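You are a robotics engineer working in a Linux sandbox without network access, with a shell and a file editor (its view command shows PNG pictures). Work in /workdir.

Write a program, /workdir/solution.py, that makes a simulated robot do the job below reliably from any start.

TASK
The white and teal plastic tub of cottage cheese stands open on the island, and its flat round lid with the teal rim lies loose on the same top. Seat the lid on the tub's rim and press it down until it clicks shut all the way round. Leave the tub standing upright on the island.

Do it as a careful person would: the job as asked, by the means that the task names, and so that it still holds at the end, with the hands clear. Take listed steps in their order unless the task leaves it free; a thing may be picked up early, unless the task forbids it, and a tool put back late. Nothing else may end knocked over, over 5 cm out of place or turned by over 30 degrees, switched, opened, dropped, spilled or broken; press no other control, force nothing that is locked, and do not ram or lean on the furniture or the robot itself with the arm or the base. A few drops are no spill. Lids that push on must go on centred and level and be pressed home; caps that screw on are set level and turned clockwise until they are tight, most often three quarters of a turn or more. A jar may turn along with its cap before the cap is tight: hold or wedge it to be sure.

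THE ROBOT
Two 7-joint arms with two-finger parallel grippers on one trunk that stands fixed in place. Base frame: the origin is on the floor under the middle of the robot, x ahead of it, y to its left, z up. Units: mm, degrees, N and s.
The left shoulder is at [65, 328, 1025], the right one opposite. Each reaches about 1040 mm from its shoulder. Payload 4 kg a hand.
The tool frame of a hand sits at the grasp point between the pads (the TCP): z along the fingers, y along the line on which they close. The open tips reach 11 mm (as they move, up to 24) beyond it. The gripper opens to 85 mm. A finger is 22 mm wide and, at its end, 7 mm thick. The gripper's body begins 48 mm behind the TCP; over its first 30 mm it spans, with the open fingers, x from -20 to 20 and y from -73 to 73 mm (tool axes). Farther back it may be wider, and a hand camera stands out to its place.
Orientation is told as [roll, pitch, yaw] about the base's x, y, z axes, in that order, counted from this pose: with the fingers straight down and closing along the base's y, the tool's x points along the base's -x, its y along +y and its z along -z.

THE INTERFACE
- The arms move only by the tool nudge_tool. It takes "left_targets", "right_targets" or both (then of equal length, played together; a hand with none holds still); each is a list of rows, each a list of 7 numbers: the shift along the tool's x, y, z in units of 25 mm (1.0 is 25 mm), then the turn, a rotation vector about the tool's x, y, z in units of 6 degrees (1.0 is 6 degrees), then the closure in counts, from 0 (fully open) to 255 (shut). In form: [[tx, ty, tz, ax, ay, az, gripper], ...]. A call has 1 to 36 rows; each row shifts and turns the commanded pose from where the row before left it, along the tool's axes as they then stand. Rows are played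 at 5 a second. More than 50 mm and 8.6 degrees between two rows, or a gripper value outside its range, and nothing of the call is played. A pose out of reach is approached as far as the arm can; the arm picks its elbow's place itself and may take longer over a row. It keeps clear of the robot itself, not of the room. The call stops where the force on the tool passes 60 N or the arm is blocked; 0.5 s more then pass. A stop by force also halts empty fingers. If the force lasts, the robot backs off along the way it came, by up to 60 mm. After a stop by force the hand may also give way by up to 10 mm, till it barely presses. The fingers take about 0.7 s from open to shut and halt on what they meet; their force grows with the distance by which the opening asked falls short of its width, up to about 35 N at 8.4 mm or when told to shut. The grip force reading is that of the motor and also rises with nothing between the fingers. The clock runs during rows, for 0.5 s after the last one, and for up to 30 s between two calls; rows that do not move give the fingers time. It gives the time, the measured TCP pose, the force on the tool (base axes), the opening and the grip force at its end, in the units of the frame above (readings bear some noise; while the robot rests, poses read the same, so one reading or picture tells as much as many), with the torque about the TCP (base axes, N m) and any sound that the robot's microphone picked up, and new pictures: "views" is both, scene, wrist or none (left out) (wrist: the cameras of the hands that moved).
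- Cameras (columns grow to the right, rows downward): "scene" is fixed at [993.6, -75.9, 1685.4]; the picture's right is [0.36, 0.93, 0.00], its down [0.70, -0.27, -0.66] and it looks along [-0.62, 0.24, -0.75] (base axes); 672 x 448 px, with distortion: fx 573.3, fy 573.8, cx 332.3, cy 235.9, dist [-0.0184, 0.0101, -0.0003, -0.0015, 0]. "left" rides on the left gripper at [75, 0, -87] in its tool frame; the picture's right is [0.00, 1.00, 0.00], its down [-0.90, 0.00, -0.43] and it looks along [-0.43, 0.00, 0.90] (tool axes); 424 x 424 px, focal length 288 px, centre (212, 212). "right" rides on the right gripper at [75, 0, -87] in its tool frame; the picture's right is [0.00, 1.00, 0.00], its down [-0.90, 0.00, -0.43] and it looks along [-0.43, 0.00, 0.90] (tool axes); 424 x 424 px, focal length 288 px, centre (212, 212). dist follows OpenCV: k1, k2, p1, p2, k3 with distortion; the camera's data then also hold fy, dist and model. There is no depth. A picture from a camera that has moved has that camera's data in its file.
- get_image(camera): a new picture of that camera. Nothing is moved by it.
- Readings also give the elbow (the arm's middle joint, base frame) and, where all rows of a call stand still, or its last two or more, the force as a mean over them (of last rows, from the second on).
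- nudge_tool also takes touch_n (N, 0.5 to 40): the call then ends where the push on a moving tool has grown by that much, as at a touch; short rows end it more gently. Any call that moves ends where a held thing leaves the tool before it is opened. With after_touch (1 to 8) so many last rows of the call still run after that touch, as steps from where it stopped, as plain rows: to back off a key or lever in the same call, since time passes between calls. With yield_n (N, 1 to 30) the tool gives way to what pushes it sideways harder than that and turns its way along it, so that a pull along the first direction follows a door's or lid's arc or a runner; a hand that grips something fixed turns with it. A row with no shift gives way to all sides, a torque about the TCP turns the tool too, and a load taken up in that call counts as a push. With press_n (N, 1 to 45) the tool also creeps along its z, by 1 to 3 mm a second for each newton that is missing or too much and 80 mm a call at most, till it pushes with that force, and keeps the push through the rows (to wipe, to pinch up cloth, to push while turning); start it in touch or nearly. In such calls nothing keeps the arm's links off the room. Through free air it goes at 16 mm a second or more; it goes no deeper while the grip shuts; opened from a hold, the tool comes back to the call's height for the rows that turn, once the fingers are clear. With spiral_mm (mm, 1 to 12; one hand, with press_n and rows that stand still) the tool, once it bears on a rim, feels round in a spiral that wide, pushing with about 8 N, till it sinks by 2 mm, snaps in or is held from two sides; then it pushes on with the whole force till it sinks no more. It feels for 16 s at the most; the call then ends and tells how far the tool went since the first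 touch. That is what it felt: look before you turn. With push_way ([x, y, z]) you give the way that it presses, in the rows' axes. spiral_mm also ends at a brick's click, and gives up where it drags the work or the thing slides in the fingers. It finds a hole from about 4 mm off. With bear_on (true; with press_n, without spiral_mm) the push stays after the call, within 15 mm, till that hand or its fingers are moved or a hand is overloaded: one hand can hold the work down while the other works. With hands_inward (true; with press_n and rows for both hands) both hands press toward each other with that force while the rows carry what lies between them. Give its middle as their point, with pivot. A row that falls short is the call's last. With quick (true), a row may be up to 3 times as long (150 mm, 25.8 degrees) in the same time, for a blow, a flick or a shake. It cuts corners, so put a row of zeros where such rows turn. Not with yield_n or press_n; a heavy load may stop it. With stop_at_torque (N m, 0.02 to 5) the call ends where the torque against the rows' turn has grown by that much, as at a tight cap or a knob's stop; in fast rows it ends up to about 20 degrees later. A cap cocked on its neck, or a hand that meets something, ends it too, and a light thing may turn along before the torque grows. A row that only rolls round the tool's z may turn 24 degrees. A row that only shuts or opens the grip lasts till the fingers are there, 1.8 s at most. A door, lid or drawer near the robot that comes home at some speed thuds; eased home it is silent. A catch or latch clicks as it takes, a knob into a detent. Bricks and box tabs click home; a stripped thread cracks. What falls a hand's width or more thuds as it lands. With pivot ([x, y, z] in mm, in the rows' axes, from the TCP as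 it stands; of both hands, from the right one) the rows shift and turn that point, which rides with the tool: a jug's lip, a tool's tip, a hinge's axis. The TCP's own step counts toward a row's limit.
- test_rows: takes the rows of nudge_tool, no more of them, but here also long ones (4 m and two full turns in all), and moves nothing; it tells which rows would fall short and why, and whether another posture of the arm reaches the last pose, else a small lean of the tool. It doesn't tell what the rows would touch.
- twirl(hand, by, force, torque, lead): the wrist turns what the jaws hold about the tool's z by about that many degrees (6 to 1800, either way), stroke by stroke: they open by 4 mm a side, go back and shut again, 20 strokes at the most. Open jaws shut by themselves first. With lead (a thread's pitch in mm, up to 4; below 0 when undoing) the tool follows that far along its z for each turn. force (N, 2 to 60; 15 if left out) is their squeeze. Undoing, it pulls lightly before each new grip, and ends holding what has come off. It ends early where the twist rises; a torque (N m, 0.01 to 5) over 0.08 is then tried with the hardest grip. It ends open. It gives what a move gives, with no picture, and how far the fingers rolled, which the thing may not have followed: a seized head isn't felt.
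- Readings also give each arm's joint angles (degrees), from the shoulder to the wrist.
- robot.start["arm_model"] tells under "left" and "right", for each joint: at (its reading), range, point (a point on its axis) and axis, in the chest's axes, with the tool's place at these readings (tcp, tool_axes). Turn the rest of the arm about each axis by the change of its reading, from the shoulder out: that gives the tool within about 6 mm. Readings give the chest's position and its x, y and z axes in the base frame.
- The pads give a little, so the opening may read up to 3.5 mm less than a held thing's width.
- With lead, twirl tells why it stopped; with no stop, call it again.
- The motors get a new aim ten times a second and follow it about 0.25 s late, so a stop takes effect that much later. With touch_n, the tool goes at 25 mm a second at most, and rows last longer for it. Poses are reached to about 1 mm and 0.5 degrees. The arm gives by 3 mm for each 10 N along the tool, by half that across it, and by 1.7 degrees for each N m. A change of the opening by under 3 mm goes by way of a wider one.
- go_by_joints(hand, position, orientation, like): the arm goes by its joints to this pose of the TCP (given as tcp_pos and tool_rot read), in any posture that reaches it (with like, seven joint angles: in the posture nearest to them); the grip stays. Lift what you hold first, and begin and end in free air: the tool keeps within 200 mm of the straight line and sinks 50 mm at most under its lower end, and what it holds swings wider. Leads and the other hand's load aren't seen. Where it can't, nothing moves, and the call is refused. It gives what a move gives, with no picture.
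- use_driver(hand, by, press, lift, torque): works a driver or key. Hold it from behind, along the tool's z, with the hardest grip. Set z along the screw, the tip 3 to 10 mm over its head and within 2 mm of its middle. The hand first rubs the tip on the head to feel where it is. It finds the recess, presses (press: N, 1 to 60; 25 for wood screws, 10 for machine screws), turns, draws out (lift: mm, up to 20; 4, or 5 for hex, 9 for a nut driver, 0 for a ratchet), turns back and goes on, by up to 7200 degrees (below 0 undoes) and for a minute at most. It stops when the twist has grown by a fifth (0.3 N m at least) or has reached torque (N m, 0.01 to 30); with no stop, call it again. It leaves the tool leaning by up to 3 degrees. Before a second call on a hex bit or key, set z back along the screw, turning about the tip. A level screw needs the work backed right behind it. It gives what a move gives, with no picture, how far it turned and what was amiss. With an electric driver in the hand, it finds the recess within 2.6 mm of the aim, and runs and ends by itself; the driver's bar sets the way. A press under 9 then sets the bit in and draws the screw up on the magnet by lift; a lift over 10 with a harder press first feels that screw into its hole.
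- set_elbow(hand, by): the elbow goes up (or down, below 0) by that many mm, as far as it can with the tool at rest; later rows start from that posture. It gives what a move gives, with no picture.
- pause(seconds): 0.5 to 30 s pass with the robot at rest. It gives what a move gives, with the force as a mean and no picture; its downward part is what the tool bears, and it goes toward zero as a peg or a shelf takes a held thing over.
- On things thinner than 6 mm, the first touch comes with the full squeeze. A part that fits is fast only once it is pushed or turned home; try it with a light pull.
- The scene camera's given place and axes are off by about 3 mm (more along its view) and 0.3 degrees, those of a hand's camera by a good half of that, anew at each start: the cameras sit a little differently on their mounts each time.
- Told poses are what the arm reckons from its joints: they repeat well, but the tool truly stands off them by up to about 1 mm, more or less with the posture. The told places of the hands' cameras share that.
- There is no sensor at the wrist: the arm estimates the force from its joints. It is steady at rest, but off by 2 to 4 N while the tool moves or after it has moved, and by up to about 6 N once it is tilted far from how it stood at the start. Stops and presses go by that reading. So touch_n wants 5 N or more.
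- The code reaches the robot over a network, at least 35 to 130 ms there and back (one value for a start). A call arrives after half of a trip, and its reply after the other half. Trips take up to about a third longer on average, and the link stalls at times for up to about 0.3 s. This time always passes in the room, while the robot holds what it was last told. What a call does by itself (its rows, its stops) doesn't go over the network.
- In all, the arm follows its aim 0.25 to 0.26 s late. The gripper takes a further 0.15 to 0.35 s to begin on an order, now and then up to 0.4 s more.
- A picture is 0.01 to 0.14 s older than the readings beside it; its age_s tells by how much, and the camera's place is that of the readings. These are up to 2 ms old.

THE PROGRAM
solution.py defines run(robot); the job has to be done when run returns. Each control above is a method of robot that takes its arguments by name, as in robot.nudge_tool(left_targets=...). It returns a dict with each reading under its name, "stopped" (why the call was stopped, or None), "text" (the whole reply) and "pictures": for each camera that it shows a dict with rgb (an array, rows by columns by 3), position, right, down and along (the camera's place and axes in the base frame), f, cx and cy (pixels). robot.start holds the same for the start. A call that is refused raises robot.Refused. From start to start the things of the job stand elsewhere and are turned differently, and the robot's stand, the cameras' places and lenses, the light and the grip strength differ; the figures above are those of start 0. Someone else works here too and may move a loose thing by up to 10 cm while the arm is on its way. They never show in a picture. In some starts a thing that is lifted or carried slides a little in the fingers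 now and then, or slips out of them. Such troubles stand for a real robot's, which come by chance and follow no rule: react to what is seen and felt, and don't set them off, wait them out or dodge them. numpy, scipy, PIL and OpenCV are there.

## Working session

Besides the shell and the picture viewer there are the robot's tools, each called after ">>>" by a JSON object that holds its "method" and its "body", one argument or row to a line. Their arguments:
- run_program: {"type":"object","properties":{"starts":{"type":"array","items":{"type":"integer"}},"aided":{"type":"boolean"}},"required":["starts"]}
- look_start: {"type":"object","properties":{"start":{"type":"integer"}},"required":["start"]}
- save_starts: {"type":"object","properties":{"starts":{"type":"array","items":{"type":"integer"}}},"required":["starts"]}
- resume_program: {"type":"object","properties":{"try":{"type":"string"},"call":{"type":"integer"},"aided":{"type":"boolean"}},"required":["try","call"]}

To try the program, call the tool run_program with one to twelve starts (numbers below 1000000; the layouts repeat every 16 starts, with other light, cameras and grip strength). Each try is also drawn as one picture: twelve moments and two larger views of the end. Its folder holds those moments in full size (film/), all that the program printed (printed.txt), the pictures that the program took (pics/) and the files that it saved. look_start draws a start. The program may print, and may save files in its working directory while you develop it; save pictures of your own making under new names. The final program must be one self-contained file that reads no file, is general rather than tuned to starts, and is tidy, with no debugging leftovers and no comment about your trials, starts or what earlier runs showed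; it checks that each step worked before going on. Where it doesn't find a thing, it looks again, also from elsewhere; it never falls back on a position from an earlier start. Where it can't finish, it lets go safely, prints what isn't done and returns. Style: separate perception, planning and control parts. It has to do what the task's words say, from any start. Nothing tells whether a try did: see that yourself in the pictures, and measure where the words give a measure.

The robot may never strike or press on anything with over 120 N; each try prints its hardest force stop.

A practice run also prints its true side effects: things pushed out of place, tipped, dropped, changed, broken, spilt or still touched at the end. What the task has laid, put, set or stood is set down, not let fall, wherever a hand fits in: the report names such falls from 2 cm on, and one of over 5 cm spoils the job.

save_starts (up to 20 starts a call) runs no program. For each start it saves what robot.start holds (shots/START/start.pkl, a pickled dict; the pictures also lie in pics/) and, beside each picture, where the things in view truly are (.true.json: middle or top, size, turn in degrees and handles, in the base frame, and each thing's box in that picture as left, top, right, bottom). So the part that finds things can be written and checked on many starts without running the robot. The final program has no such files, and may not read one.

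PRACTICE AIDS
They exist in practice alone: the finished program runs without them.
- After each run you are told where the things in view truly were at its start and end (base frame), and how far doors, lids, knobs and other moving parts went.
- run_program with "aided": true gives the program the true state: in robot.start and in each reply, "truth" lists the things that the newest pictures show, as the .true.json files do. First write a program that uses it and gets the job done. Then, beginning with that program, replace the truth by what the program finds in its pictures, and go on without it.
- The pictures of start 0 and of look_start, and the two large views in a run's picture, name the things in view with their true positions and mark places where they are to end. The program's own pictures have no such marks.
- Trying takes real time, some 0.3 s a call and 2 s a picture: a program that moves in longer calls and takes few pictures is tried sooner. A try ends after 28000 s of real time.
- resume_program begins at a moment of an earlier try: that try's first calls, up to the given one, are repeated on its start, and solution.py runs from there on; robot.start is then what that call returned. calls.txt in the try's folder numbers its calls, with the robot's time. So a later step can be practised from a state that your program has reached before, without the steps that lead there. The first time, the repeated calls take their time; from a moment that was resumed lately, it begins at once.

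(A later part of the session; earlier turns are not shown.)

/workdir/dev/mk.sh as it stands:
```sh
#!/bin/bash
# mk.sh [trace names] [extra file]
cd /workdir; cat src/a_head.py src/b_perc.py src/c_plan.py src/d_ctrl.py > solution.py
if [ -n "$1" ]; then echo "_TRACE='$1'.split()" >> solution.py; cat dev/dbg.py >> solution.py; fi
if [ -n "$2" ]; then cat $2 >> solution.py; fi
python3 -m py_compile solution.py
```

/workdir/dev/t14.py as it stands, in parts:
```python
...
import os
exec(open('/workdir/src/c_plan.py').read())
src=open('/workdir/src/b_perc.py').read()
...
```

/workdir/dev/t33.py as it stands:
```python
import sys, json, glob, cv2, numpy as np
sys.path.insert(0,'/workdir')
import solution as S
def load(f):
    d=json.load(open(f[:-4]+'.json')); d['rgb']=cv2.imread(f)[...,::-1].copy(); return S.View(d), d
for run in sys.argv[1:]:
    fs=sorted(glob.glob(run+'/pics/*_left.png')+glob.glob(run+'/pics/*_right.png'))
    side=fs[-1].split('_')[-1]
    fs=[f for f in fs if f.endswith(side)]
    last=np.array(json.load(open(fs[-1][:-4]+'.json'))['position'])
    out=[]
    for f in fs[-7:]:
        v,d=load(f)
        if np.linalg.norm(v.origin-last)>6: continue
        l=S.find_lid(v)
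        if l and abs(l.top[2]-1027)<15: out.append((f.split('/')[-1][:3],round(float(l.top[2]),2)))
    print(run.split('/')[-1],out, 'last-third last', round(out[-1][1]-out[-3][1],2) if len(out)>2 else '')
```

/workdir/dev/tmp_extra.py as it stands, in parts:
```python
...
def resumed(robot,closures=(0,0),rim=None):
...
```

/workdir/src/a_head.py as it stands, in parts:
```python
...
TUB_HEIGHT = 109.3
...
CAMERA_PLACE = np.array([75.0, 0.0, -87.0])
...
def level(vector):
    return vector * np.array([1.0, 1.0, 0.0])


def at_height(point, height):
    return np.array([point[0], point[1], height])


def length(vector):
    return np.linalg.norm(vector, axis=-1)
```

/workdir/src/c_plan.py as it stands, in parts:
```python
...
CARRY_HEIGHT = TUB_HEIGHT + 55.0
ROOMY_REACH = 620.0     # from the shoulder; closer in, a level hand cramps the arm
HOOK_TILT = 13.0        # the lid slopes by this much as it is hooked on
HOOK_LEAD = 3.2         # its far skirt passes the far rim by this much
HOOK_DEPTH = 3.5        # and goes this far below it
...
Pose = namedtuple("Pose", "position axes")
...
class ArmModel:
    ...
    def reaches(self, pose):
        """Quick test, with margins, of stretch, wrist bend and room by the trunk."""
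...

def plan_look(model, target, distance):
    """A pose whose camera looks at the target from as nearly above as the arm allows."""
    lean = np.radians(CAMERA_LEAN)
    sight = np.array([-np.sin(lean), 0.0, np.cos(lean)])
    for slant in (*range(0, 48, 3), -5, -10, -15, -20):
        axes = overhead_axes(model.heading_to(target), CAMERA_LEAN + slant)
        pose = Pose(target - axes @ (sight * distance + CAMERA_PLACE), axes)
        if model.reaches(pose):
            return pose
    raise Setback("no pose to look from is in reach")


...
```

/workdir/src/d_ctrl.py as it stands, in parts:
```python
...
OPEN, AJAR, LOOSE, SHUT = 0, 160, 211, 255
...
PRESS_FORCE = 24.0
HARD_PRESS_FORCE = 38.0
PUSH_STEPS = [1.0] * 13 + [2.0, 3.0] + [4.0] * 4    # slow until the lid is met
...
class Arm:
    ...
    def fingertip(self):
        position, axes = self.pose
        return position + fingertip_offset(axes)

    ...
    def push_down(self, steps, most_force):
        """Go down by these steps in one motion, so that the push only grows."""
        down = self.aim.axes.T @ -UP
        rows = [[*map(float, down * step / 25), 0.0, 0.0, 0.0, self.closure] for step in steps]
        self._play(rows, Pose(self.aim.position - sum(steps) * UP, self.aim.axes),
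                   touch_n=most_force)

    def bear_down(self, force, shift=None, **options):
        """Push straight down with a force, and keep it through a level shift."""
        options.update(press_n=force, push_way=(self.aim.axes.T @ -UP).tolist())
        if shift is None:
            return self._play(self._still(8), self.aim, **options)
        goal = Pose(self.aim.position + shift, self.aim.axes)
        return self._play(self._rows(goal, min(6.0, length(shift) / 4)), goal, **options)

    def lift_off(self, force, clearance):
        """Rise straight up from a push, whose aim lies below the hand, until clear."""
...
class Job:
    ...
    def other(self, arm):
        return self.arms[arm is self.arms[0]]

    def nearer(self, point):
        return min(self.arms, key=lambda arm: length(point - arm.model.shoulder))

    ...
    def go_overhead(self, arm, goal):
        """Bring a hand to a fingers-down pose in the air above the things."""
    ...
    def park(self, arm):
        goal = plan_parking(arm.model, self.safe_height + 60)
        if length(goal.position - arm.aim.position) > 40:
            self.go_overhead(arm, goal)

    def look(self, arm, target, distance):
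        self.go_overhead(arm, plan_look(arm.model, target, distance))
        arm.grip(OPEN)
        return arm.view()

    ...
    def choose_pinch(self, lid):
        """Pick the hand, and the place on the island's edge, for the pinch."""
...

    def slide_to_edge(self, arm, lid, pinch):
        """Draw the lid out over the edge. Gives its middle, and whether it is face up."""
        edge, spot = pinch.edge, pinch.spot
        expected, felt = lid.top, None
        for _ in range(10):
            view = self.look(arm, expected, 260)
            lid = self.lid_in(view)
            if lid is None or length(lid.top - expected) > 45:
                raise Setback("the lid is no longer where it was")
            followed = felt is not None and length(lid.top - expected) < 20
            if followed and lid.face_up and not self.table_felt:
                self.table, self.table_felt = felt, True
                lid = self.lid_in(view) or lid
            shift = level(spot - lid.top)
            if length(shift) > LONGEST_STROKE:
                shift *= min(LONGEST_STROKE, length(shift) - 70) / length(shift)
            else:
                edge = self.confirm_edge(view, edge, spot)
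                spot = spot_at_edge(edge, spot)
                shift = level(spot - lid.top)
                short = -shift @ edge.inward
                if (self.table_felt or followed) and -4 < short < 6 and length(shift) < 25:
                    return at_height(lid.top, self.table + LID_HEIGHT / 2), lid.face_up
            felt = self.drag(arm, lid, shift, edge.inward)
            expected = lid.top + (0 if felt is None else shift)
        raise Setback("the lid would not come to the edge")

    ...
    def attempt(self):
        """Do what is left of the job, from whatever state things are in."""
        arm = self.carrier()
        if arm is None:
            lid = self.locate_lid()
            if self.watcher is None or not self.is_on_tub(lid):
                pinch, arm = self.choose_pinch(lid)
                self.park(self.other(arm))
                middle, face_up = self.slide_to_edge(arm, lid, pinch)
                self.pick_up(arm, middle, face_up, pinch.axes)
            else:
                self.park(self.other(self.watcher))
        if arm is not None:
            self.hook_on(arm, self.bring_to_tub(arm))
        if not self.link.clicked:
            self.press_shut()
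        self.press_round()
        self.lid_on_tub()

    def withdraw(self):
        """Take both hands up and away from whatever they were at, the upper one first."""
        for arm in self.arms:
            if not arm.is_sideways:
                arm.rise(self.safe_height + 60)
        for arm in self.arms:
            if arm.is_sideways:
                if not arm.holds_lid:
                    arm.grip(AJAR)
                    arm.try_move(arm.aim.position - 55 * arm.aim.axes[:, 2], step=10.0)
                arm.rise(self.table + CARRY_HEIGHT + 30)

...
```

```bash
cd /workdir && python3 dev/t36.py 'runs/108_start443099' 'runs/108_start336326'; python3 dev/t33.py runs/108_start443099 runs/108_start336326; awk 'NR>=60' runs/108_start443099/calls.txt | awk '{printf "%s:%s:%s  ",$1,$2,substr($4,1,3)}'; echo; echo; awk 'NR>=60' runs/108_start336326/calls.txt | awk '{printf "%s:%s:%s  ",$1,$2,substr($4,1,3)}'; echo; cat dev/x32.py
```

```text
run off_ahead off_left | hook_ahead hook_left hook-restz tcpz pitch droop model_ahead rimx rimy yup
108_start336326 3.0 0.4 5.1 0.5 3.6 1054.1 2.0 10.0 7.2 545.6 93.9 1.0
108_start443099 3.3 -0.0 4.8 0.6 5.3 1054.7 -4.0 17.0 2.6 595.4 103.5 1.0
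[]
108_start443099 [('094', 1025.26), ('108', 1024.01), ('120', 1024.13), ('142', 1024.3)] last-third last 0.29
108_start336326 [('087', 1027.41), ('103', 1024.86), ('115', 1023.78), ('137', 1023.82)] last-third last -1.04
60:98.0:get  61:98.2:get  62:100.0:nud  63:100.8:nud  64:101.6:nud  65:101.7:get  66:101.9:get  67:103.5:nud  68:104.3:nud  69:104.4:get  70:106.4:nud  71:107.3:nud  72:111.3:nud  73:112.7:nud  74:113.7:nud  75:116.0:nud  76:116.8:nud  77:116.9:get  78:119.7:nud  79:121.3:nud  80:121.3:get  81:122.8:nud  82:124.5:nud  83:125.3:nud  84:127.3:nud  85:128.0:nud  86:129.4:nud  87:130.8:nud  88:133.4:nud  89:133.4:get  90:136.2:nud  91:137.8:nud  92:137.9:get  93:138.9:nud  94:143.2:nud  95:145.4:nud  96:147.2:nud  97:148.4:nud  98:151.2:nud  99:151.2:get  100:154.0:nud  101:155.8:nud  102:155.8:get  103:157.1:nud  104:159.2:nud  105:160.6:nud  106:162.0:nud  107:164.1:nud  108:165.5:nud  109:166.9:nud  110:169.1:nud  111:170.4:nud  112:171.9:nud  113:174.1:nud  114:175.5:nud  115:176.3:nud  116:177.4:nud  117:180.2:nud  118:180.3:get  

60:99.3:nud  61:100.1:nud  62:100.2:get  63:102.5:nud  64:103.5:nud  65:107.5:nud  66:108.8:nud  67:109.8:nud  68:112.6:nud  69:114.2:nud  70:114.3:get  71:116.9:nud  72:118.5:nud  73:118.6:get  74:120.2:nud  75:122.0:nud  76:122.8:nud  77:123.5:nud  78:124.3:nud  79:126.5:nud  80:127.3:nud  81:128.8:nud  82:130.0:nud  83:133.1:nud  84:133.1:get  85:135.8:nud  86:137.4:nud  87:137.5:get  88:138.5:nud  89:142.9:nud  90:145.1:nud  91:146.9:nud  92:148.1:nud  93:150.8:nud  94:151.0:get  95:153.8:nud  96:155.4:nud  97:155.5:get  98:156.7:nud  99:158.9:nud  100:160.3:nud  101:161.7:nud  102:163.9:nud  103:165.3:nud  104:166.7:nud  105:168.9:nud  106:170.3:nud  107:171.7:nud  108:173.9:nud  109:175.3:nud  110:176.1:nud  111:177.3:nud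  112:179.8:nud  113:180.0:get  
_pd=Arm.push_down
def _push(self,steps,f):
    a=self.fingertip[2];_pd(self,steps,f)
    print('   push from',round(a,1),'to',self.fingertip[2].round(1),'force',self._reading('wrist_force'),'clicked',self.link.clicked,'lean',round(np.degrees(np.arccos(-self.aim.axes[2,2]))))
Arm.push_down=_push
```

```bash
cd /workdir && cat dev/x30.py dev/x31.py | head -60; ls -d runs/0[7-9]* | sed 's#runs/##' | tr '\n' ' ' | cut -c600-1500; for r in runs/08[0-9]_* runs/09[0-5]_*; do echo "== $r"; head -c 600 $r/printed.txt; done 2>/dev/null | cut -c1-200 | head -90
```

```text
def run(robot):
    job=resumed(robot,(LOOSE,OPEN),[803.,258.5,1023.]);arm=job.arms[1]
    def rep(tag):
        r=robot.get_image(camera='left');T={q['name']:q for q in r['truth']}
        q=T.get('lid');t=T.get('dairy tub')
        print(tag,job.link.readings['t'],q and (q['centre'],q['tilt'],q['foot_top_z']),t and (t['centre'],t['tilt']),job.link.readings['left_wrist_force'],arm.fingertip.round(2),job.link.clicked)
    top=np.array([802.5,258.,1027.8])
    axes=plan_fingertip(arm.model,[top+UP*50,*points_round(top)])
    arm.grip(SHUT)
    arm.move(top-fingertip_offset(axes)+25*UP,axes,step=20.)
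    if WAIT: job.link.call('pause',seconds=WAIT)
    arm.move(top-fingertip_offset(axes)+GAP*UP,step=10.)
    print('start',arm.fingertip,job.link.readings['left_wrist_force'])
    if DOWN: arm.try_move(arm.aim.position-DOWN*UP,step=STEP);print('moved',arm.fingertip,job.link.readings['left_wrist_force'],job.link.clicked)
    arm.bear_down(FORCE);print('pressed',arm.fingertip.round(2),job.link.readings['left_wrist_force'],job.link.readings.get('left_mean force'))
    arm.lift_off(FORCE,30.);rep('off')
    if TOPPLE:
        way=np.array([0,-1.,0])
        end=nudge_end(arm.aim.axes,job.rim,way)
        arm.move(at_height(end-20*way,arm.aim.position[2]));arm.move(end-20*way-25*UP)
        arm.move_by(14*way,step=3);rep('under')
        for k in range(4):
            arm.move_by(9*UP+4*way,step=2);rep('pry')
def run(robot):
    job=resumed(robot,(LOOSE,OPEN),[803.,258.5,1023.]);arm=job.arms[1]
    def rep(tag):
        r=robot.get_image(camera='left');T={q['name']:q for q in r['truth']}
        q=T.get('lid');t=T.get('dairy tub')
        print(tag,job.link.readings['t'],q and (q['centre'],q['tilt'],q['foot_top_z']),t and (t['centre'],t['tilt']),job.link.readings['left_wrist_force'],arm.fingertip.round(2),job.link.clicked)
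    def st(tag): print(tag,arm.fingertip.round(2),job.link.readings['left_wrist_force'],job.link.clicked)
    top=np.array([802.5,258.,1027.8])
    axes=plan_fingertip(arm.model,[top+UP*50,*points_round(top)])
    arm.grip(SHUT)
    arm.move(top-fingertip_offset(axes)+25*UP,axes,step=20.)
    arm.move(top-fingertip_offset(axes)+8*UP,step=10.);st('start')
    for d,step in PLAN:
        arm.try_move(arm.aim.position-d*UP,step=step);st(f'down {d}')
        if job.link.clicked: break
    arm.try_move(at_height(arm.aim.position,1090),step=10);rep('off')
rt524259 074_start598319 074_start685678 074_start719741 074_start765259 074_start869945 074_start886433 074_start941552 075_start191559 075_start328005 075_start536825 075_start557948 075_start718267 075_start726253 075_start7832 075_start89746 075_start912031 075_start913846 075_start917040 075_start920058 076_start192129 076_start211525 076_start320100 076_start431608 076_start494512 076_start608035 076_start753034 076_start760263 076_start765234 076_start795593 076_start797083 076_start931990 077_start258686 077_start279708 077_start372979 077_start437668 077_start524098 077_start554549 077_start560685 077_start647159 077_start668655 077_start764710 077_start772545 077_start853648 078_start258686 079_start258686 080_start258686 081_start258686 082_start258686 083_start258686 084_start258686 085_start258686 086_start258686 087_start258686 088_start258686 089_start258686 090_start258686
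== runs/080_start258686
{'t': 167.2, 'heard': None, 'stopped': None, 'left_tcp_pos': [764.8, 262.6, 1160.3], 'left_wrist_force': [-0.3, 0.4, 1.5]}
taken
{'name': 'dairy tub', 'centre': [804.0, 259.0, 969.0], 'size': [90.0, 90.0, 109.0], 'yaw': -49.0, 'tilt': 0, 'foot_top_z': [914.0, 1023.0]}
{'name': 'lid', 'centre': [804.0, 260.0, 1023.0], 'size': [98.0, 98.0, 10.0], 'yaw': -52.0, 'tilt': 0, 'foot_top_z': [1019.0, 1028.0]}
{'name': 'dairy tub', 'centre': [804.0, 259.0, 969.0], 'size': [90.0, 90.0, 109.0], 'yaw': -49.0, 'tilt': 0, 'foot_top_z': [914.0, 1023.0]}
{'name': 'lid', 'centre': [804.0, 260.0, 1023.0], 'size'== runs/081_start258686
start [ 802.7  257.2 1036.1] [-2.1, 0.3, 0.0]
   heard snap 175.0 {'press_n': 16}
pressed [ 803.1  256.8 1028. ] [-3.9, 0.7, 14.4] [-3.1, 0.42, 9.52]
off 176.7 ([804.0, 260.0, 1023.0], 0, [1019.0, 1028.0]) ([804.0, 259.0, 969.0], 0) [1.1, 1.4, -1.3] [ 802.4  257.  1059.2] True
== runs/082_start258686
start [ 802.7  257.2 1036.1] [-2.1, 0.3, 0.0]
   heard snap 175.0 {'press_n': 16}
pressed [ 803.1  256.8 1028. ] [-3.9, 0.7, 14.4] [-3.1, 0.42, 9.52]
off 176.7 ([804.0, 260.0, 1023.0], 0, [1019.0, 1028.0]) ([804.0, 259.0, 969.0], 0) [1.1, 1.4, -1.3] [ 802.4  257.  1059.2] True
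under 180.6 ([805.0, 255.0, 1023.0], 0, [1019.0, 1028.0]) ([805.0, 255.0, 969.0], 0) [-0.4, 2.6, 2.4] [797.6 321.7 984.5] True
pry 182.2 ([805.0, 255.0, 1023.0], 0, [1019.0, 1028.0]) ([805.0, 254.0, 969.0], 0) [-0.5, 1.0, 0.7] [797.2 317.5 992.7] True
pry 183.8 ([806.0, 253.0, 1024.0], 1, [1018.0, 1030.0]) ([805.0, 253.0== runs/083_start258686
start [ 802.4  257.3 1036.7] [-1.3, 2.3, 1.5]
   heard snap 174.7 {'press_n': 20}
pressed [ 802.8  256.7 1026.7] [-4.6, 0.9, 17.4] [-3.49, 0.32, 11.52]
off 176.6 ([804.0, 259.0, 1022.0], 0, [1017.0, 1027.0]) ([804.0, 259.0, 969.0], 0) [-0.9, 2.0, -0.7] [ 802.1  257.4 1059.4] True
== runs/084_start258686
start [ 802.7  257.2 1036.1] [-2.1, 0.3, 0.0]
   heard snap 175.0 {'press_n': 24}
pressed [ 803.2  256.8 1027.8] [-5.3, 1.1, 21.6] [-4.04, 0.67, 13.59]
off 176.8 ([804.0, 260.0, 1023.0], 0, [1019.0, 1028.0]) ([804.0, 259.0, 969.0], 0) [1.8, 1.2, -1.6] [ 802.3  257.1 1060. ] True
== runs/085_start258686
start [ 802.7  257.2 1036.1] [-2.1, 0.3, 0.0]
   heard snap 175.0 {'press_n': 34}
pressed [ 803.3  256.8 1027.7] [-7.2, 1.9, 29.0] [-4.89, 0.97, 16.41]
off 177.0 ([804.0, 260.0, 1023.0], 0, [1019.0, 1028.0]) ([804.0, 259.0, 969.0], 0) [1.2, 2.0, -1.4] [ 802.6  257.2 1061.5] True
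== runs/086_start258686
start [ 802.9  257.2 1032.1] [-0.6, -0.1, 1.4]
moved [ 803.   257.3 1028.2] [-0.1, 0.8, 4.7] False
   heard snap 179.4 {'press_n': 24}
pressed [ 803.2  256.7 1026.4] [-4.9, 1.5, 23.3] [-3.83, 1.36, 18.33]
off 181.9 ([804.0, 259.0, 1022.0], 0, [1017.0, 1027.0]) ([804.0, 259.0, 969.0], 0) [-0.7, 0.9, 0.0] [ 802.4  257.2 1058.7] True
== runs/087_start258686
start [ 802.4  257.8 1036.4] [-2.1, 0.3, 0.1]
   heard snap 174.0 {}
moved [ 802.7  256.2 1026.7] [-4.3, 0.0, 18.6] True
pressed [ 802.9  256.2 1026.6] [-7.1, 0.8, 23.8] [-6.56, 0.39, 22.44]
off 177.9 ([804.0, 259.0, 1022.0], 0, [1017.0, 1027.0]) ([804.0, 259.0, 969.0], 0) [-0.1, 1.0, -0.5] [ 802.3  257.3 1055.8] True
== runs/088_start258686
start [ 802.5  257.2 1043.9] [-1.3, 1.1, 1.2]
   heard snap 174.8 {'press_n': 24}
pressed [ 802.6  256.4 1026.7] [-6.9, 0.9, 20.0] [-3.75, 0.3, 10.68]
off 176.6 ([804.0, 259.0, 1022.0], 0, [1017.0, 1027.0]) ([804.0, 259.0, 969.0], 0) [-0.1, 1.8, -1.4] [ 802.2  257.6 1060.7] True
== runs/089_start258686
start [ 802.7  257.2 1036.1] [-2.1, 0.3, 0.0]
   heard snap 175.0 {}
moved [ 803.   256.6 1026.7] [-3.2, 0.6, 17.4] True
pressed [ 803.2  256.6 1026.6] [-4.5, 1.4, 23.4] [-4.98, 1.26, 22.29]
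off 178.9 ([804.0, 259.0, 1022.0], 0, [1017.0, 1027.0]) ([804.0, 259.0, 969.0], 0) [-0.1, 0.9, 0.1] [ 802.2  257.8 1055. ] True
== runs/090_start258686
start [ 802.7  257.2 1036.1] [-2.1, 0.3, 0.0]
   heard snap 174.6 {}
moved [ 803.   256.6 1026.7] [-3.1, 0.4, 17.2] True
pressed [ 803.2  256.5 1026.6] [-5.3, 0.9, 23.4] [-5.25, 0.79, 22.2]
off 178.5 ([804.0, 259.0, 1022.0], 0, [1017.0, 1027.0]) ([804.0, 259.0, 969.0], 0) [-1.9, 0.4, -1.2] [ 802.   257.6 1055.3] True
== runs/091_start258686
start [ 802.7  257.2 1036.1] [-2.1, 0.3, 0.0]
   heard snap 175.4 {}
moved [ 803.1  256.7 1026.7] [-2.8, -0.1, 17.4] True
pressed [ 803.2  256.6 1026.6] [-4.6, 1.7, 24.5] [-4.33, 1.51, 22.31]
off 179.3 ([804.0, 259.0, 1022.0], 0, [1017.0, 1027.0]) ([804.0, 259.0, 969.0], 0) [0.6, 0.4, 0.2] [ 802.3  257.2 1054.3] True
== runs/092_start258686
start [ 802.7  257.2 1036.1] [-2.1, 0.3, 0.0]
   heard snap 176.4 {}
moved [ 803.2  256.6 1026.7] [-7.1, 2.0, 18.8] True
pressed [ 803.4  256.6 1026.6] [-7.1, 2.4, 23.7] [-7.12, 2.4, 22.65]
off 180.3 ([804.0, 259.0, 1022.0], 0, [1017.0, 1027.0]) ([804.0, 259.0, 969.0], 0) [1.0, 0.8, 0.0] [ 802.5  257.1 1056.5] True
== runs/093_start258686
start [ 802.4  257.3 1036.7] [-1.3, 2.3, 1.5]
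moved [ 802.9  257.  1028. ] [-2.4, -0.2, 8.3] False
   heard snap 176.0 {'press_n': 24}
pressed [ 802.8  256.6 1026.4] [-5.1, 1.1, 22.5] [-4.75, 0.96, 18.64]
off 177.8 ([804.0, 259.0, 1022.0], 0, [1017.0, 1027.0]) ([804.0, 259.0, 969.0], 0) [0.5, 0.8, -0.8] [ 802.3  257.2 1056.6] True
== runs/094_start258686
start [ 802.7  257.2 1036.1] [-2.1, 0.3, 0.0] False
down 10 [ 803.   257.1 1028.3] [-0.2, 0.0, 1.6] False
down -6 [ 802.4  257.2 1032.3] [0.7, 2.0, -1.1] False
down 8 [ 802.6  257.3 1028. ] [-1.0, 1.0, 4.8] False
   heard snap 180.2 {}
down -8 [ 803.1  257.6 1032.1] [0.3, 0.9, 1.1] True
off 181.6 ([803.0, 260.0, 1023.0], 0, [1019.0, 1028.0]) ([804.0, 259.0, 969.0], 0) [-1.4, 1.2, -0.6] [ 803.4  257.5 1064.1] True
== runs/095_start258686
   heard snap 177.2 {'touch_n': 38.0}
```

```bash
cd /workdir && cat > dev/x40.py <<'EOF'
def run(robot):
    job=resumed(robot,(LOOSE,SHUT),[595.4,103.5,1023.]);arm=job.arms[1]
    def rep(tag):
        r=robot.get_image(camera='left');T={q['name']:q for q in r['truth']}
        q=T.get('lid');t=T.get('dairy tub')
        print(tag,job.link.readings['t'],q and (q['centre'],q['tilt'],q['foot_top_z']),t and (t['centre'],t['tilt']),job.link.readings['left_wrist_force'],arm.fingertip.round(2),job.link.clicked)
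    def st(tag): print(tag,job.link.readings['t'],arm.fingertip.round(2),job.link.readings['left_wrist_force'],job.link.clicked)
    st('start');print(arm.aim.axes[:,2],{k:v for k,v in robot.start.items() if k in('heard','stopped')})
    EXP(job,arm,st,rep)
    arm.lift_off(PRESS_FORCE,30.);rep('off')
def EXP(job,arm,st,rep):
    arm.push_down(PUSH_STEPS,HARD_PRESS_FORCE);st('pushed');print(job.link.readings['text'][:600])
    arm.bear_down(PRESS_FORCE);st('bear')
EOF
cat dev/resume.py dev/x40.py > dev/tmp_extra.py; dev/mk.sh " " dev/tmp_extra.py
```

```text
(no output)
```

>>> {"method": "resume_program", "body": {
  "try": "108_start443099",
  "call": 93,
  "aided": true
}}

```text
start 443099: the program ran to its end; ended at 147 s after 4 calls; force stops 0; side effects: none; picture: runs/109_start443099/film.png
truly, at the start (base frame, mm): dairy tub middle [593.0, 104.0, 969.0], turned -79.0 degrees; lid middle [644.0, -134.0, 919.0], turned -45.0 degrees
truly, at the end (base frame, mm): dairy tub middle [593.0, 104.0, 969.0], turned -80.0 degrees; lid middle [593.0, 104.0, 1022.0], turned -38.0 degrees
truly, parts that move: island cupboard right door turns from 0 (shut) to 95 (open) degrees: 0 at the start, 0 to 0 on the way, 0 at the end
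start 138.9 [ 595.5  102.8 1036. ] [0.5, -1.5, 1.7] False
[ 0.2 -0.1 -1. ] {'stopped': None}
   heard snap 143.3 {'touch_n': 38.0}
pushed 143.3 [ 595.4  102.3 1026.4] [-5.6, 3.4, 35.2] True
t: 143.3
left_tcp_pos: [598.9, 100.6, 1052.5]
left_tool_rot: [-0.4, 16.2, 156.7]
left_wrist_force: [-5.6, 3.4, 35.2]
left_ft_torque: [0.27, 0.43, 0.05]
left_finger_gap: 0.0
left_grip_force: 20.9
left_joint angles: [8.3, 29.2, -25.5, 71.8, 15.5, 65.8, -10.4]
left_elbow: [262.0, 306.9, 1393.0]
right_tcp_pos: [555.6, -222.1, 1108.6]
right_tool_rot: [90.1, 0.2, -44.8]
right_wrist_force: [1.3, 0.3, -2.6]
right_ft_torque: [0.33, -0.49, 0.14]
right_finger_gap: 14.9
right_grip_force: 0.1
right_joint angles: [-28.1, 26.9, -7.9, 132.4, 68.7, -78.6, 71.7]
right_elbow: [223.9, -424.0, 1401.0]
left joints 
bear 145.4 [ 595.5  102.2 1026.5] [-2.6, 2.0, 22.0] True
off 147.2 ([593.0, 104.0, 1022.0], 0, [1017.0, 1027.0]) ([593.0, 104.0, 969.0], 0) [0.8, -2.1, 0.6] [ 594.7  102.4 1066. ] True
```

```bash
cd /workdir && cat > dev/ex3.sh <<'EOF'
#!/bin/bash
# ex3.sh "python body of EXP"
cd /workdir; cat dev/resume.py dev/x40.py > dev/tmp_extra.py
printf 'def EXP(job,arm,st,rep):\n%s\n' "$1" >> dev/tmp_extra.py; dev/mk.sh " " dev/tmp_extra.py
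EOF
chmod +x dev/ex3.sh; dev/ex3.sh "    arm.try_move(arm.aim.position-6*UP,step=2.);st('near')
    for k in range(24):
        arm.try_move(arm.aim.position-0.5*UP,step=0.25);st(k)
        if job.link.clicked: break"
```

```text
(no output)
```

>>> {"method": "resume_program", "body": {
  "try": "108_start443099",
  "call": 93,
  "aided": true
}}

```text
start 443099: the program ran to its end; ended at 165 s after 27 calls; force stops 0; side effects: none; picture: runs/110_start443099/film.png
truly, at the start (base frame, mm): dairy tub middle [593.0, 104.0, 969.0], turned -79.0 degrees; lid middle [644.0, -134.0, 919.0], turned -45.0 degrees
truly, at the end (base frame, mm): dairy tub middle [593.0, 104.0, 969.0], turned -80.0 degrees; lid middle [593.0, 104.0, 1023.0], turned -38.0 degrees
start 138.9 [ 595.5  102.8 1036. ] [0.5, -1.5, 1.7] False
[ 0.2 -0.1 -1. ] {'stopped': None}
near 140.1 [ 595.3  102.4 1029.8] [-0.5, -1.4, 1.7] False
0 141.0 [ 595.3  102.3 1030.1] [-0.2, -1.5, 1.8] False
1 142.0 [ 595.4  102.5 1028.9] [-0.6, -1.7, 1.9] False
2 143.0 [ 595.4  102.5 1029. ] [-0.6, -1.6, 1.9] False
3 143.9 [ 595.3  102.2 1028.1] [-0.4, -1.3, 2.2] False
4 144.9 [ 595.3  102.2 1028.1] [-0.3, -1.3, 2.7] False
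5 145.9 [ 594.7  102.6 1028.2] [0.2, -1.3, 3.7] False
6 146.8 [ 594.7  102.6 1028.1] [0.0, -1.6, 4.3] False
7 147.8 [ 594.7  102.6 1028. ] [0.1, -1.4, 5.7] False
8 148.8 [ 594.7  102.6 1028. ] [0.2, -1.2, 5.8] False
9 149.8 [ 594.7  102.5 1028. ] [0.1, -1.5, 5.8] False
10 150.7 [ 594.7  102.5 1027.9] [0.1, -1.1, 7.3] False
11 151.7 [ 594.7  102.5 1027.9] [0.1, -1.1, 7.1] False
12 152.7 [ 594.7  102.5 1027.8] [1.5, -1.2, 7.6] False
13 153.6 [ 594.6  102.5 1027.8] [1.6, -1.0, 7.6] False
14 154.6 [ 594.6  102.6 1027.8] [1.4, -0.9, 7.7] False
15 155.6 [ 594.5  102.5 1027.7] [1.6, -0.7, 8.6] False
16 156.6 [ 594.5  102.5 1027.7] [1.6, -0.7, 8.4] False
17 157.5 [ 594.5  102.5 1027.7] [1.4, -0.6, 9.8] False
18 158.5 [ 594.5  102.5 1027.7] [1.4, -0.6, 9.7] False
19 159.5 [ 594.6  102.6 1027.6] [1.4, -1.3, 10.9] False
20 160.4 [ 594.5  102.6 1027.6] [1.5, -1.1, 10.9] False
21 161.4 [ 594.5  102.7 1027.6] [1.5, -1.0, 10.8] False
22 162.4 [ 594.6  102.6 1027.5] [0.9, 0.0, 12.2] False
23 163.4 [ 594.7  102.5 1027.5] [1.0, -0.2, 12.2] False
off 165.1 ([593.0, 104.0, 1023.0], 0, [1019.0, 1028.0]) ([593.0, 104.0, 969.0], 0) [1.4, -0.2, 0.5] [ 592.3  103.5 1075.9] False
```

```bash
cd /workdir && dev/ex3.sh "    arm.try_move(arm.aim.position-14*UP,step=1.);st('near')
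    for k in range(24):
        arm.try_move(arm.aim.position-0.6*UP,step=0.3);st(k)
        if job.link.clicked: break"
```

```text
(no output)
```

>>> {"method": "resume_program", "body": {
  "try": "108_start443099",
  "call": 93,
  "aided": true
}}

```text
start 443099: the program ran to its end; ended at 145 s after 4 calls; force stops 0; side effects: none; picture: runs/111_start443099/film.png
truly, at the start (base frame, mm): dairy tub middle [593.0, 104.0, 969.0], turned -79.0 degrees; lid middle [644.0, -134.0, 919.0], turned -45.0 degrees
truly, at the end (base frame, mm): dairy tub middle [593.0, 104.0, 969.0], turned -80.0 degrees; lid middle [593.0, 103.0, 1023.0], turned -38.0 degrees
start 138.9 [ 595.5  102.8 1036. ] [0.5, -1.5, 1.7] False
[ 0.2 -0.1 -1. ] {'stopped': None}
   heard snap 142.2 {}
near 142.2 [ 594.5  102.4 1028. ] [-1.0, 0.0, 11.3] True
0 143.2 [ 594.5  102.4 1028. ] [-1.1, -0.1, 11.4] True
off 145.0 ([593.0, 103.0, 1023.0], 0, [1019.0, 1028.0]) ([593.0, 104.0, 969.0], 0) [0.3, -0.5, -0.1] [ 594.7  102.5 1076.9] True
```

```bash
cd /workdir && dev/ex3.sh "    home=arm.aim.position.copy()
    for k,step in enumerate([.25]*3+[.5]*3+[4.]*4+[2.]*4+[1.]*4):
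        arm.try_move(home-(5+.13*(k%4))*UP,step=2.)
        arm.try_move(home-12*UP,step=step);f=job.link.readings['left_wrist_force'][2];z=arm.fingertip[2]
        if job.link.clicked: print('LOADING',k,step,f,z);break
        arm.try_move(home+2*UP,step=2.);print(k,step,f,round(z,2))
        if job.link.clicked: print('UNLOADING');break"
```

```text
(no output)
```

>>> {"method": "resume_program", "body": {
  "try": "108_start443099",
  "call": 93,
  "aided": true
}}

```text
start 443099: the program ran to its end; ended at 169 s after 11 calls; force stops 0; side effects: none; picture: runs/112_start443099/film.png
truly, at the start (base frame, mm): dairy tub middle [593.0, 104.0, 969.0], turned -79.0 degrees; lid middle [644.0, -134.0, 919.0], turned -45.0 degrees
truly, at the end (base frame, mm): dairy tub middle [593.0, 104.0, 969.0], turned -80.0 degrees; lid middle [593.0, 104.0, 1023.0], turned -38.0 degrees
start 138.9 [ 595.5  102.8 1036. ] [0.5, -1.5, 1.7] False
[ 0.2 -0.1 -1. ] {'stopped': None}
0 0.25 6.0 1027.85
1 0.25 6.0 1028.06
   heard snap 167.0 {}
2 0.25 4.5 1027.96
UNLOADING
off 168.8 ([593.0, 104.0, 1023.0], 0, [1019.0, 1028.0]) ([593.0, 104.0, 969.0], 0) [0.9, -0.9, 0.8] [ 591.   104.1 1095.7] True
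```

```bash
cd /workdir && dev/ex3.sh "    home=arm.aim.position.copy()
    for k,step in enumerate([4.]*8+[2.]*8+[1.]*8):
        arm.try_move(home+(.37*(k%5))*UP,step=5.)
        arm.try_move(home-11.5*UP,step=step);f=job.link.readings['left_wrist_force'][2];z=arm.fingertip[2]
        if job.link.clicked: print('LOADING',k,step,f,z);break
        arm.try_move(home+20*UP,step=35.);print(k,step,f,round(z,2))
        if job.link.clicked: print('UNLOADING');break"
```

```text
(no output)
```

>>> {"method": "resume_program", "body": {
  "try": "108_start443099",
  "call": 93,
  "aided": true
}}

```text
start 443099: the program ran to its end; ended at 147 s after 8 calls; force stops 0; side effects: none; picture: runs/113_start443099/film.png
truly, at the start (base frame, mm): dairy tub middle [593.0, 104.0, 969.0], turned -79.0 degrees; lid middle [644.0, -134.0, 919.0], turned -45.0 degrees
truly, at the end (base frame, mm): dairy tub middle [593.0, 104.0, 969.0], turned -80.0 degrees; lid middle [593.0, 104.0, 1023.0], turned -38.0 degrees
start 138.9 [ 595.5  102.8 1036. ] [0.5, -1.5, 1.7] False
[ 0.2 -0.1 -1. ] {'stopped': None}
0 4.0 7.0 1027.86
   heard snap 145.1 {}
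1 4.0 5.6 1027.86
UNLOADING
off 146.8 ([593.0, 104.0, 1023.0], 0, [1019.0, 1028.0]) ([593.0, 104.0, 969.0], 0) [0.4, -1.5, -0.4] [ 594.8  102.8 1112.7] True
```

```bash
cd /workdir && python3 - <<'EOF'
p='src/c_plan.py';s=open(p).read()
s=s.replace('''def plan_look(model, target, distance):
''','''def plan_look(model, target, distance, lowest):
''')
s=s.replace('''        pose = Pose(target - axes @ (sight * distance + CAMERA_PLACE), axes)
        if model.reaches(pose):''','''        place = target - axes @ (sight * distance + CAMERA_PLACE)
        pose = Pose(at_height(place, max(place[2], lowest)), axes)
        if model.reaches(pose):''')
s=s.replace('''ROOMY_REACH = 620.0     # from the shoulder; closer in, a level hand cramps the arm
''','''ROOMY_REACH = 620.0     # from the shoulder; closer in, a level hand cramps the arm
DRAG_REACH = 850.0      # farther out, the fingers lean too much to drag the lid well
''')
open(p,'w').write(s)
p='src/d_ctrl.py';s=open(p).read()
s=s.replace('''        self.go_overhead(arm, plan_look(arm.model, target, distance))
''','''        lowest = 0.0 if self.table is None else self.table + TUB_HEIGHT + 35
        self.go_overhead(arm, plan_look(arm.model, target, distance, lowest))
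''')
s=s.replace('''    def slide_to_edge(self, arm, lid, pinch):
        """Draw the lid out over the edge. Gives its middle, and whether it is face up."""
        edge, spot = pinch.edge, pinch.spot
        expected, felt = lid.top, None
        for _ in range(10):
''','''    def slide_to_edge(self, pincher, lid, pinch):
        """Draw the lid out over the edge. Gives its middle, and whether it is face up."""
        edge, spot = pinch.edge, pinch.spot
        expected, felt = lid.top, None
        for _ in range(12):
            in_reach = length(level(expected - pincher.model.shoulder)) < DRAG_REACH
            arm = pincher if in_reach else self.nearer(expected)
            self.park(self.other(arm))
''')
s=s.replace('''                pinch, arm = self.choose_pinch(lid)
                self.park(self.other(arm))
''','''                pinch, arm = self.choose_pinch(lid)
''')
s=s.replace('''            if arm.is_sideways:
                if not arm.holds_lid:
''','''            if arm.is_sideways and arm.aim.position[2] < self.table + CARRY_HEIGHT + 5:
                if not arm.holds_lid:
''')
open(p,'w').write(s)
EOF
grep -n "def withdraw" -A14 src/d_ctrl.py; cat dev/fault.py; cat dev/fm.sh
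```

```text
677:    def withdraw(self):
678-        """Take both hands up and away from whatever they were at, the upper one first."""
679-        for arm in self.arms:
680-            if not arm.is_sideways:
681-                arm.rise(self.safe_height + 60)
682-        for arm in self.arms:
683-            if arm.is_sideways and arm.aim.position[2] < self.table + CARRY_HEIGHT + 5:
684-                if not arm.holds_lid:
685-                    arm.grip(AJAR)
686-                    arm.try_move(arm.aim.position - 55 * arm.aim.axes[:, 2], step=10.0)
687-                arm.rise(self.table + CARRY_HEIGHT + 30)
688-
689-    def lay_at_edge(self, arm):
690-        """Undo the pick-up: the island levels a drooping lid, and the fingers come off free."""
691-        position, axes = self.picked_at

# ---- fault injection (dev only) ----
import traceback
_run=run
def _once(name,fault,after=False):
    f=getattr(Job,name);state={'n':0}
    def g(self,*a,**k):
        if state['n']==0 and not after:
            state['n']=1;r=fault(self,*a,**k)
            if r is not None: a=r
        out=f(self,*a,**k)
        if state['n']==0 and after:
            state['n']=1;fault(self,*a,**k)
        return out
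    setattr(Job,name,g)
def _drop(job,arm,*a):
    arm.grip(100);arm.try_move(arm.aim.position-40*arm.aim.axes[:,2]);arm.grip(SHUT);arm.view()
    print('   INJECT drop',_truth(job))
def _flipdrop(job,arm,*a):
    arm.roll_over();arm.move_by(-110*UP);_drop(job,arm)
def _dropover(job,arm,*a):
    h=job.hook_pose(arm,0);arm.move(h.position+14*UP+_OFF@np.array([level(h.axes[:,2]),np.cross(UP,h.axes[:,2])]),h.axes);_drop(job,arm)
def _rimoff(job,arm,*a):
    job.rim=job.rim+np.array([-50,70,0]);print('   INJECT rim')
def _lidoff(job,arm,middle,face_up,axes):
    print('   INJECT lid');return (arm,middle+70*np.cross(UP,axes[:,2]),face_up,axes)
def _sag(job,arm,*a):
    arm.grip(_SAG);arm.grip(SHUT);arm.view();print('   INJECT sag',arm.gap,_truth(job))
def _never(job,*a,**k): raise Setback('injected')
_OFF=np.array([0,0.]);_SAG=210
def run(robot):
    global _OFF,_SAG,plan_pinch
    tub=[q for q in robot.start['truth'] if q['name']=='dairy tub'][0]['centre']
    key=min(_KEYS,key=lambda k:length(np.array(_KEYS[k])-tub[:2]));mode=_MODES.get(key,'');print('MODE',key,mode)
    m=mode.split() or [""]
    if m[0]=='drop': _once('bring_to_tub',_drop)
    if m[0]=='flip': _once('bring_to_tub',_flipdrop)
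    if m[0]=='beside': _once('hook_on',_drop)
    if m[0]=='over': _OFF=np.array(m[1:],float);_once('hook_on',_dropover)
    if m[0]=='rim': _once('bring_to_tub',_rimoff)
    if m[0]=='lid': _once('pick_up',_lidoff)
    if m[0]=='sag': _SAG=int(m[1]);_once('bring_to_tub',_sag)
    if m[0]=='never':
        lu=Job.line_up;c2={'n':0}
        def l2(self,arm):
            c2['n']+=1
            if c2['n']<=int(m[1]): raise Setback('injected')
            return lu(self,arm)
        Job.line_up=l2
    if m[0]=='left':
        pp=plan_pinch;plan_pinch=lambda model,*a: pp(model,*a) if model.shoulder[1]>0 else None
    if m[0]=='blind':
        fl=Job.lid_in;cnt={'n':0}
        def li(self,v):
            cnt['n']+=1
            return None if cnt['n']<=int(m[1]) else fl(self,v)
        Job.lid_in=li
    _run(robot)
_KEYS={0:(709,247),1:(498,257),2:(479,175),3:(545,59),4:(774,223),5:(637,131),6:(544,95),7:(737,262),8:(701,-67),9:(778,-21),10:(452,398),11:(593,104)}
#!/bin/bash
cd /workdir; (cat dev/fault.py; echo "_MODES=$1") > /tmp/x.py; dev/mk.sh "${2:-locate_lid choose_pinch pick_up hook_on press_shut}" /tmp/x.py
```

```bash
cd /workdir; ls; ls dev | head -80; cat dev/mk.sh; cat dev/fm.sh; md5sum solution.py dev/solution_v7.py; wc -l src/*.py dev/solution_v7.py
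```

```text
__pycache__
dev
pics
runs
shots
solution.py
src
start0
data.py
dbg.py
e1.py
e10.py
e2.py
e3.py
e4.py
e5.py
e6.py
e7.py
e8.py
e9.py
ex.sh
ex2.sh
ex3.sh
fault.py
fm.sh
geo.py
lib.py
logall.py
m0.png
m1.png
m2.png
m3.png
mk.sh
mont.py
o_003_scene.png
o_067_left.png
o_072_left.png
o_074_left.png
o_075_scene.png
o_081_scene.png
o_083_right.png
o_131_left.png
resume.py
show.py
solution_24of24.py
solution_v2.py
solution_v3.py
solution_v4.py
solution_v5.py
solution_v6.py
solution_v7.py
src_24of24
t1.py
t10.py
t11.py
t12.py
t13.py
t14.py
t15.py
t16.py
t17.py
t18.py
t19.py
t2.py
t20.py
t21.py
t22.py
t23.py
t24.py
t25.py
t26.py
t3.py
t30.py
t31.py
t32.py
t33.py
t34.py
t35.py
t36.py
t37.py
t4.py
t5.py
t6.py
t7.py
t8.py
t9.py
tmp_extra.py
trace
#!/bin/bash
# mk.sh [trace names] [extra file]
cd /workdir; cat src/a_head.py src/b_perc.py src/c_plan.py src/d_ctrl.py > solution.py
if [ -n "$1" ]; then echo "_TRACE='$1'.split()" >> solution.py; cat dev/dbg.py >> solution.py; fi
if [ -n "$2" ]; then cat $2 >> solution.py; fi
python3 -m py_compile solution.py
#!/bin/bash
cd /workdir; (cat dev/fault.py; echo "_MODES=$1") > /tmp/x.py; dev/mk.sh "${2:-locate_lid choose_pinch pick_up hook_on press_shut}" /tmp/x.py
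4488e9bcb273f3e9ef8f72823ef088f2  solution.py
09a3020dae2027b12d63514a65557761  dev/solution_v7.py
    70 src/a_head.py
   340 src/b_perc.py
   288 src/c_plan.py
   746 src/d_ctrl.py
  1439 dev/solution_v7.py
  2883 total
```

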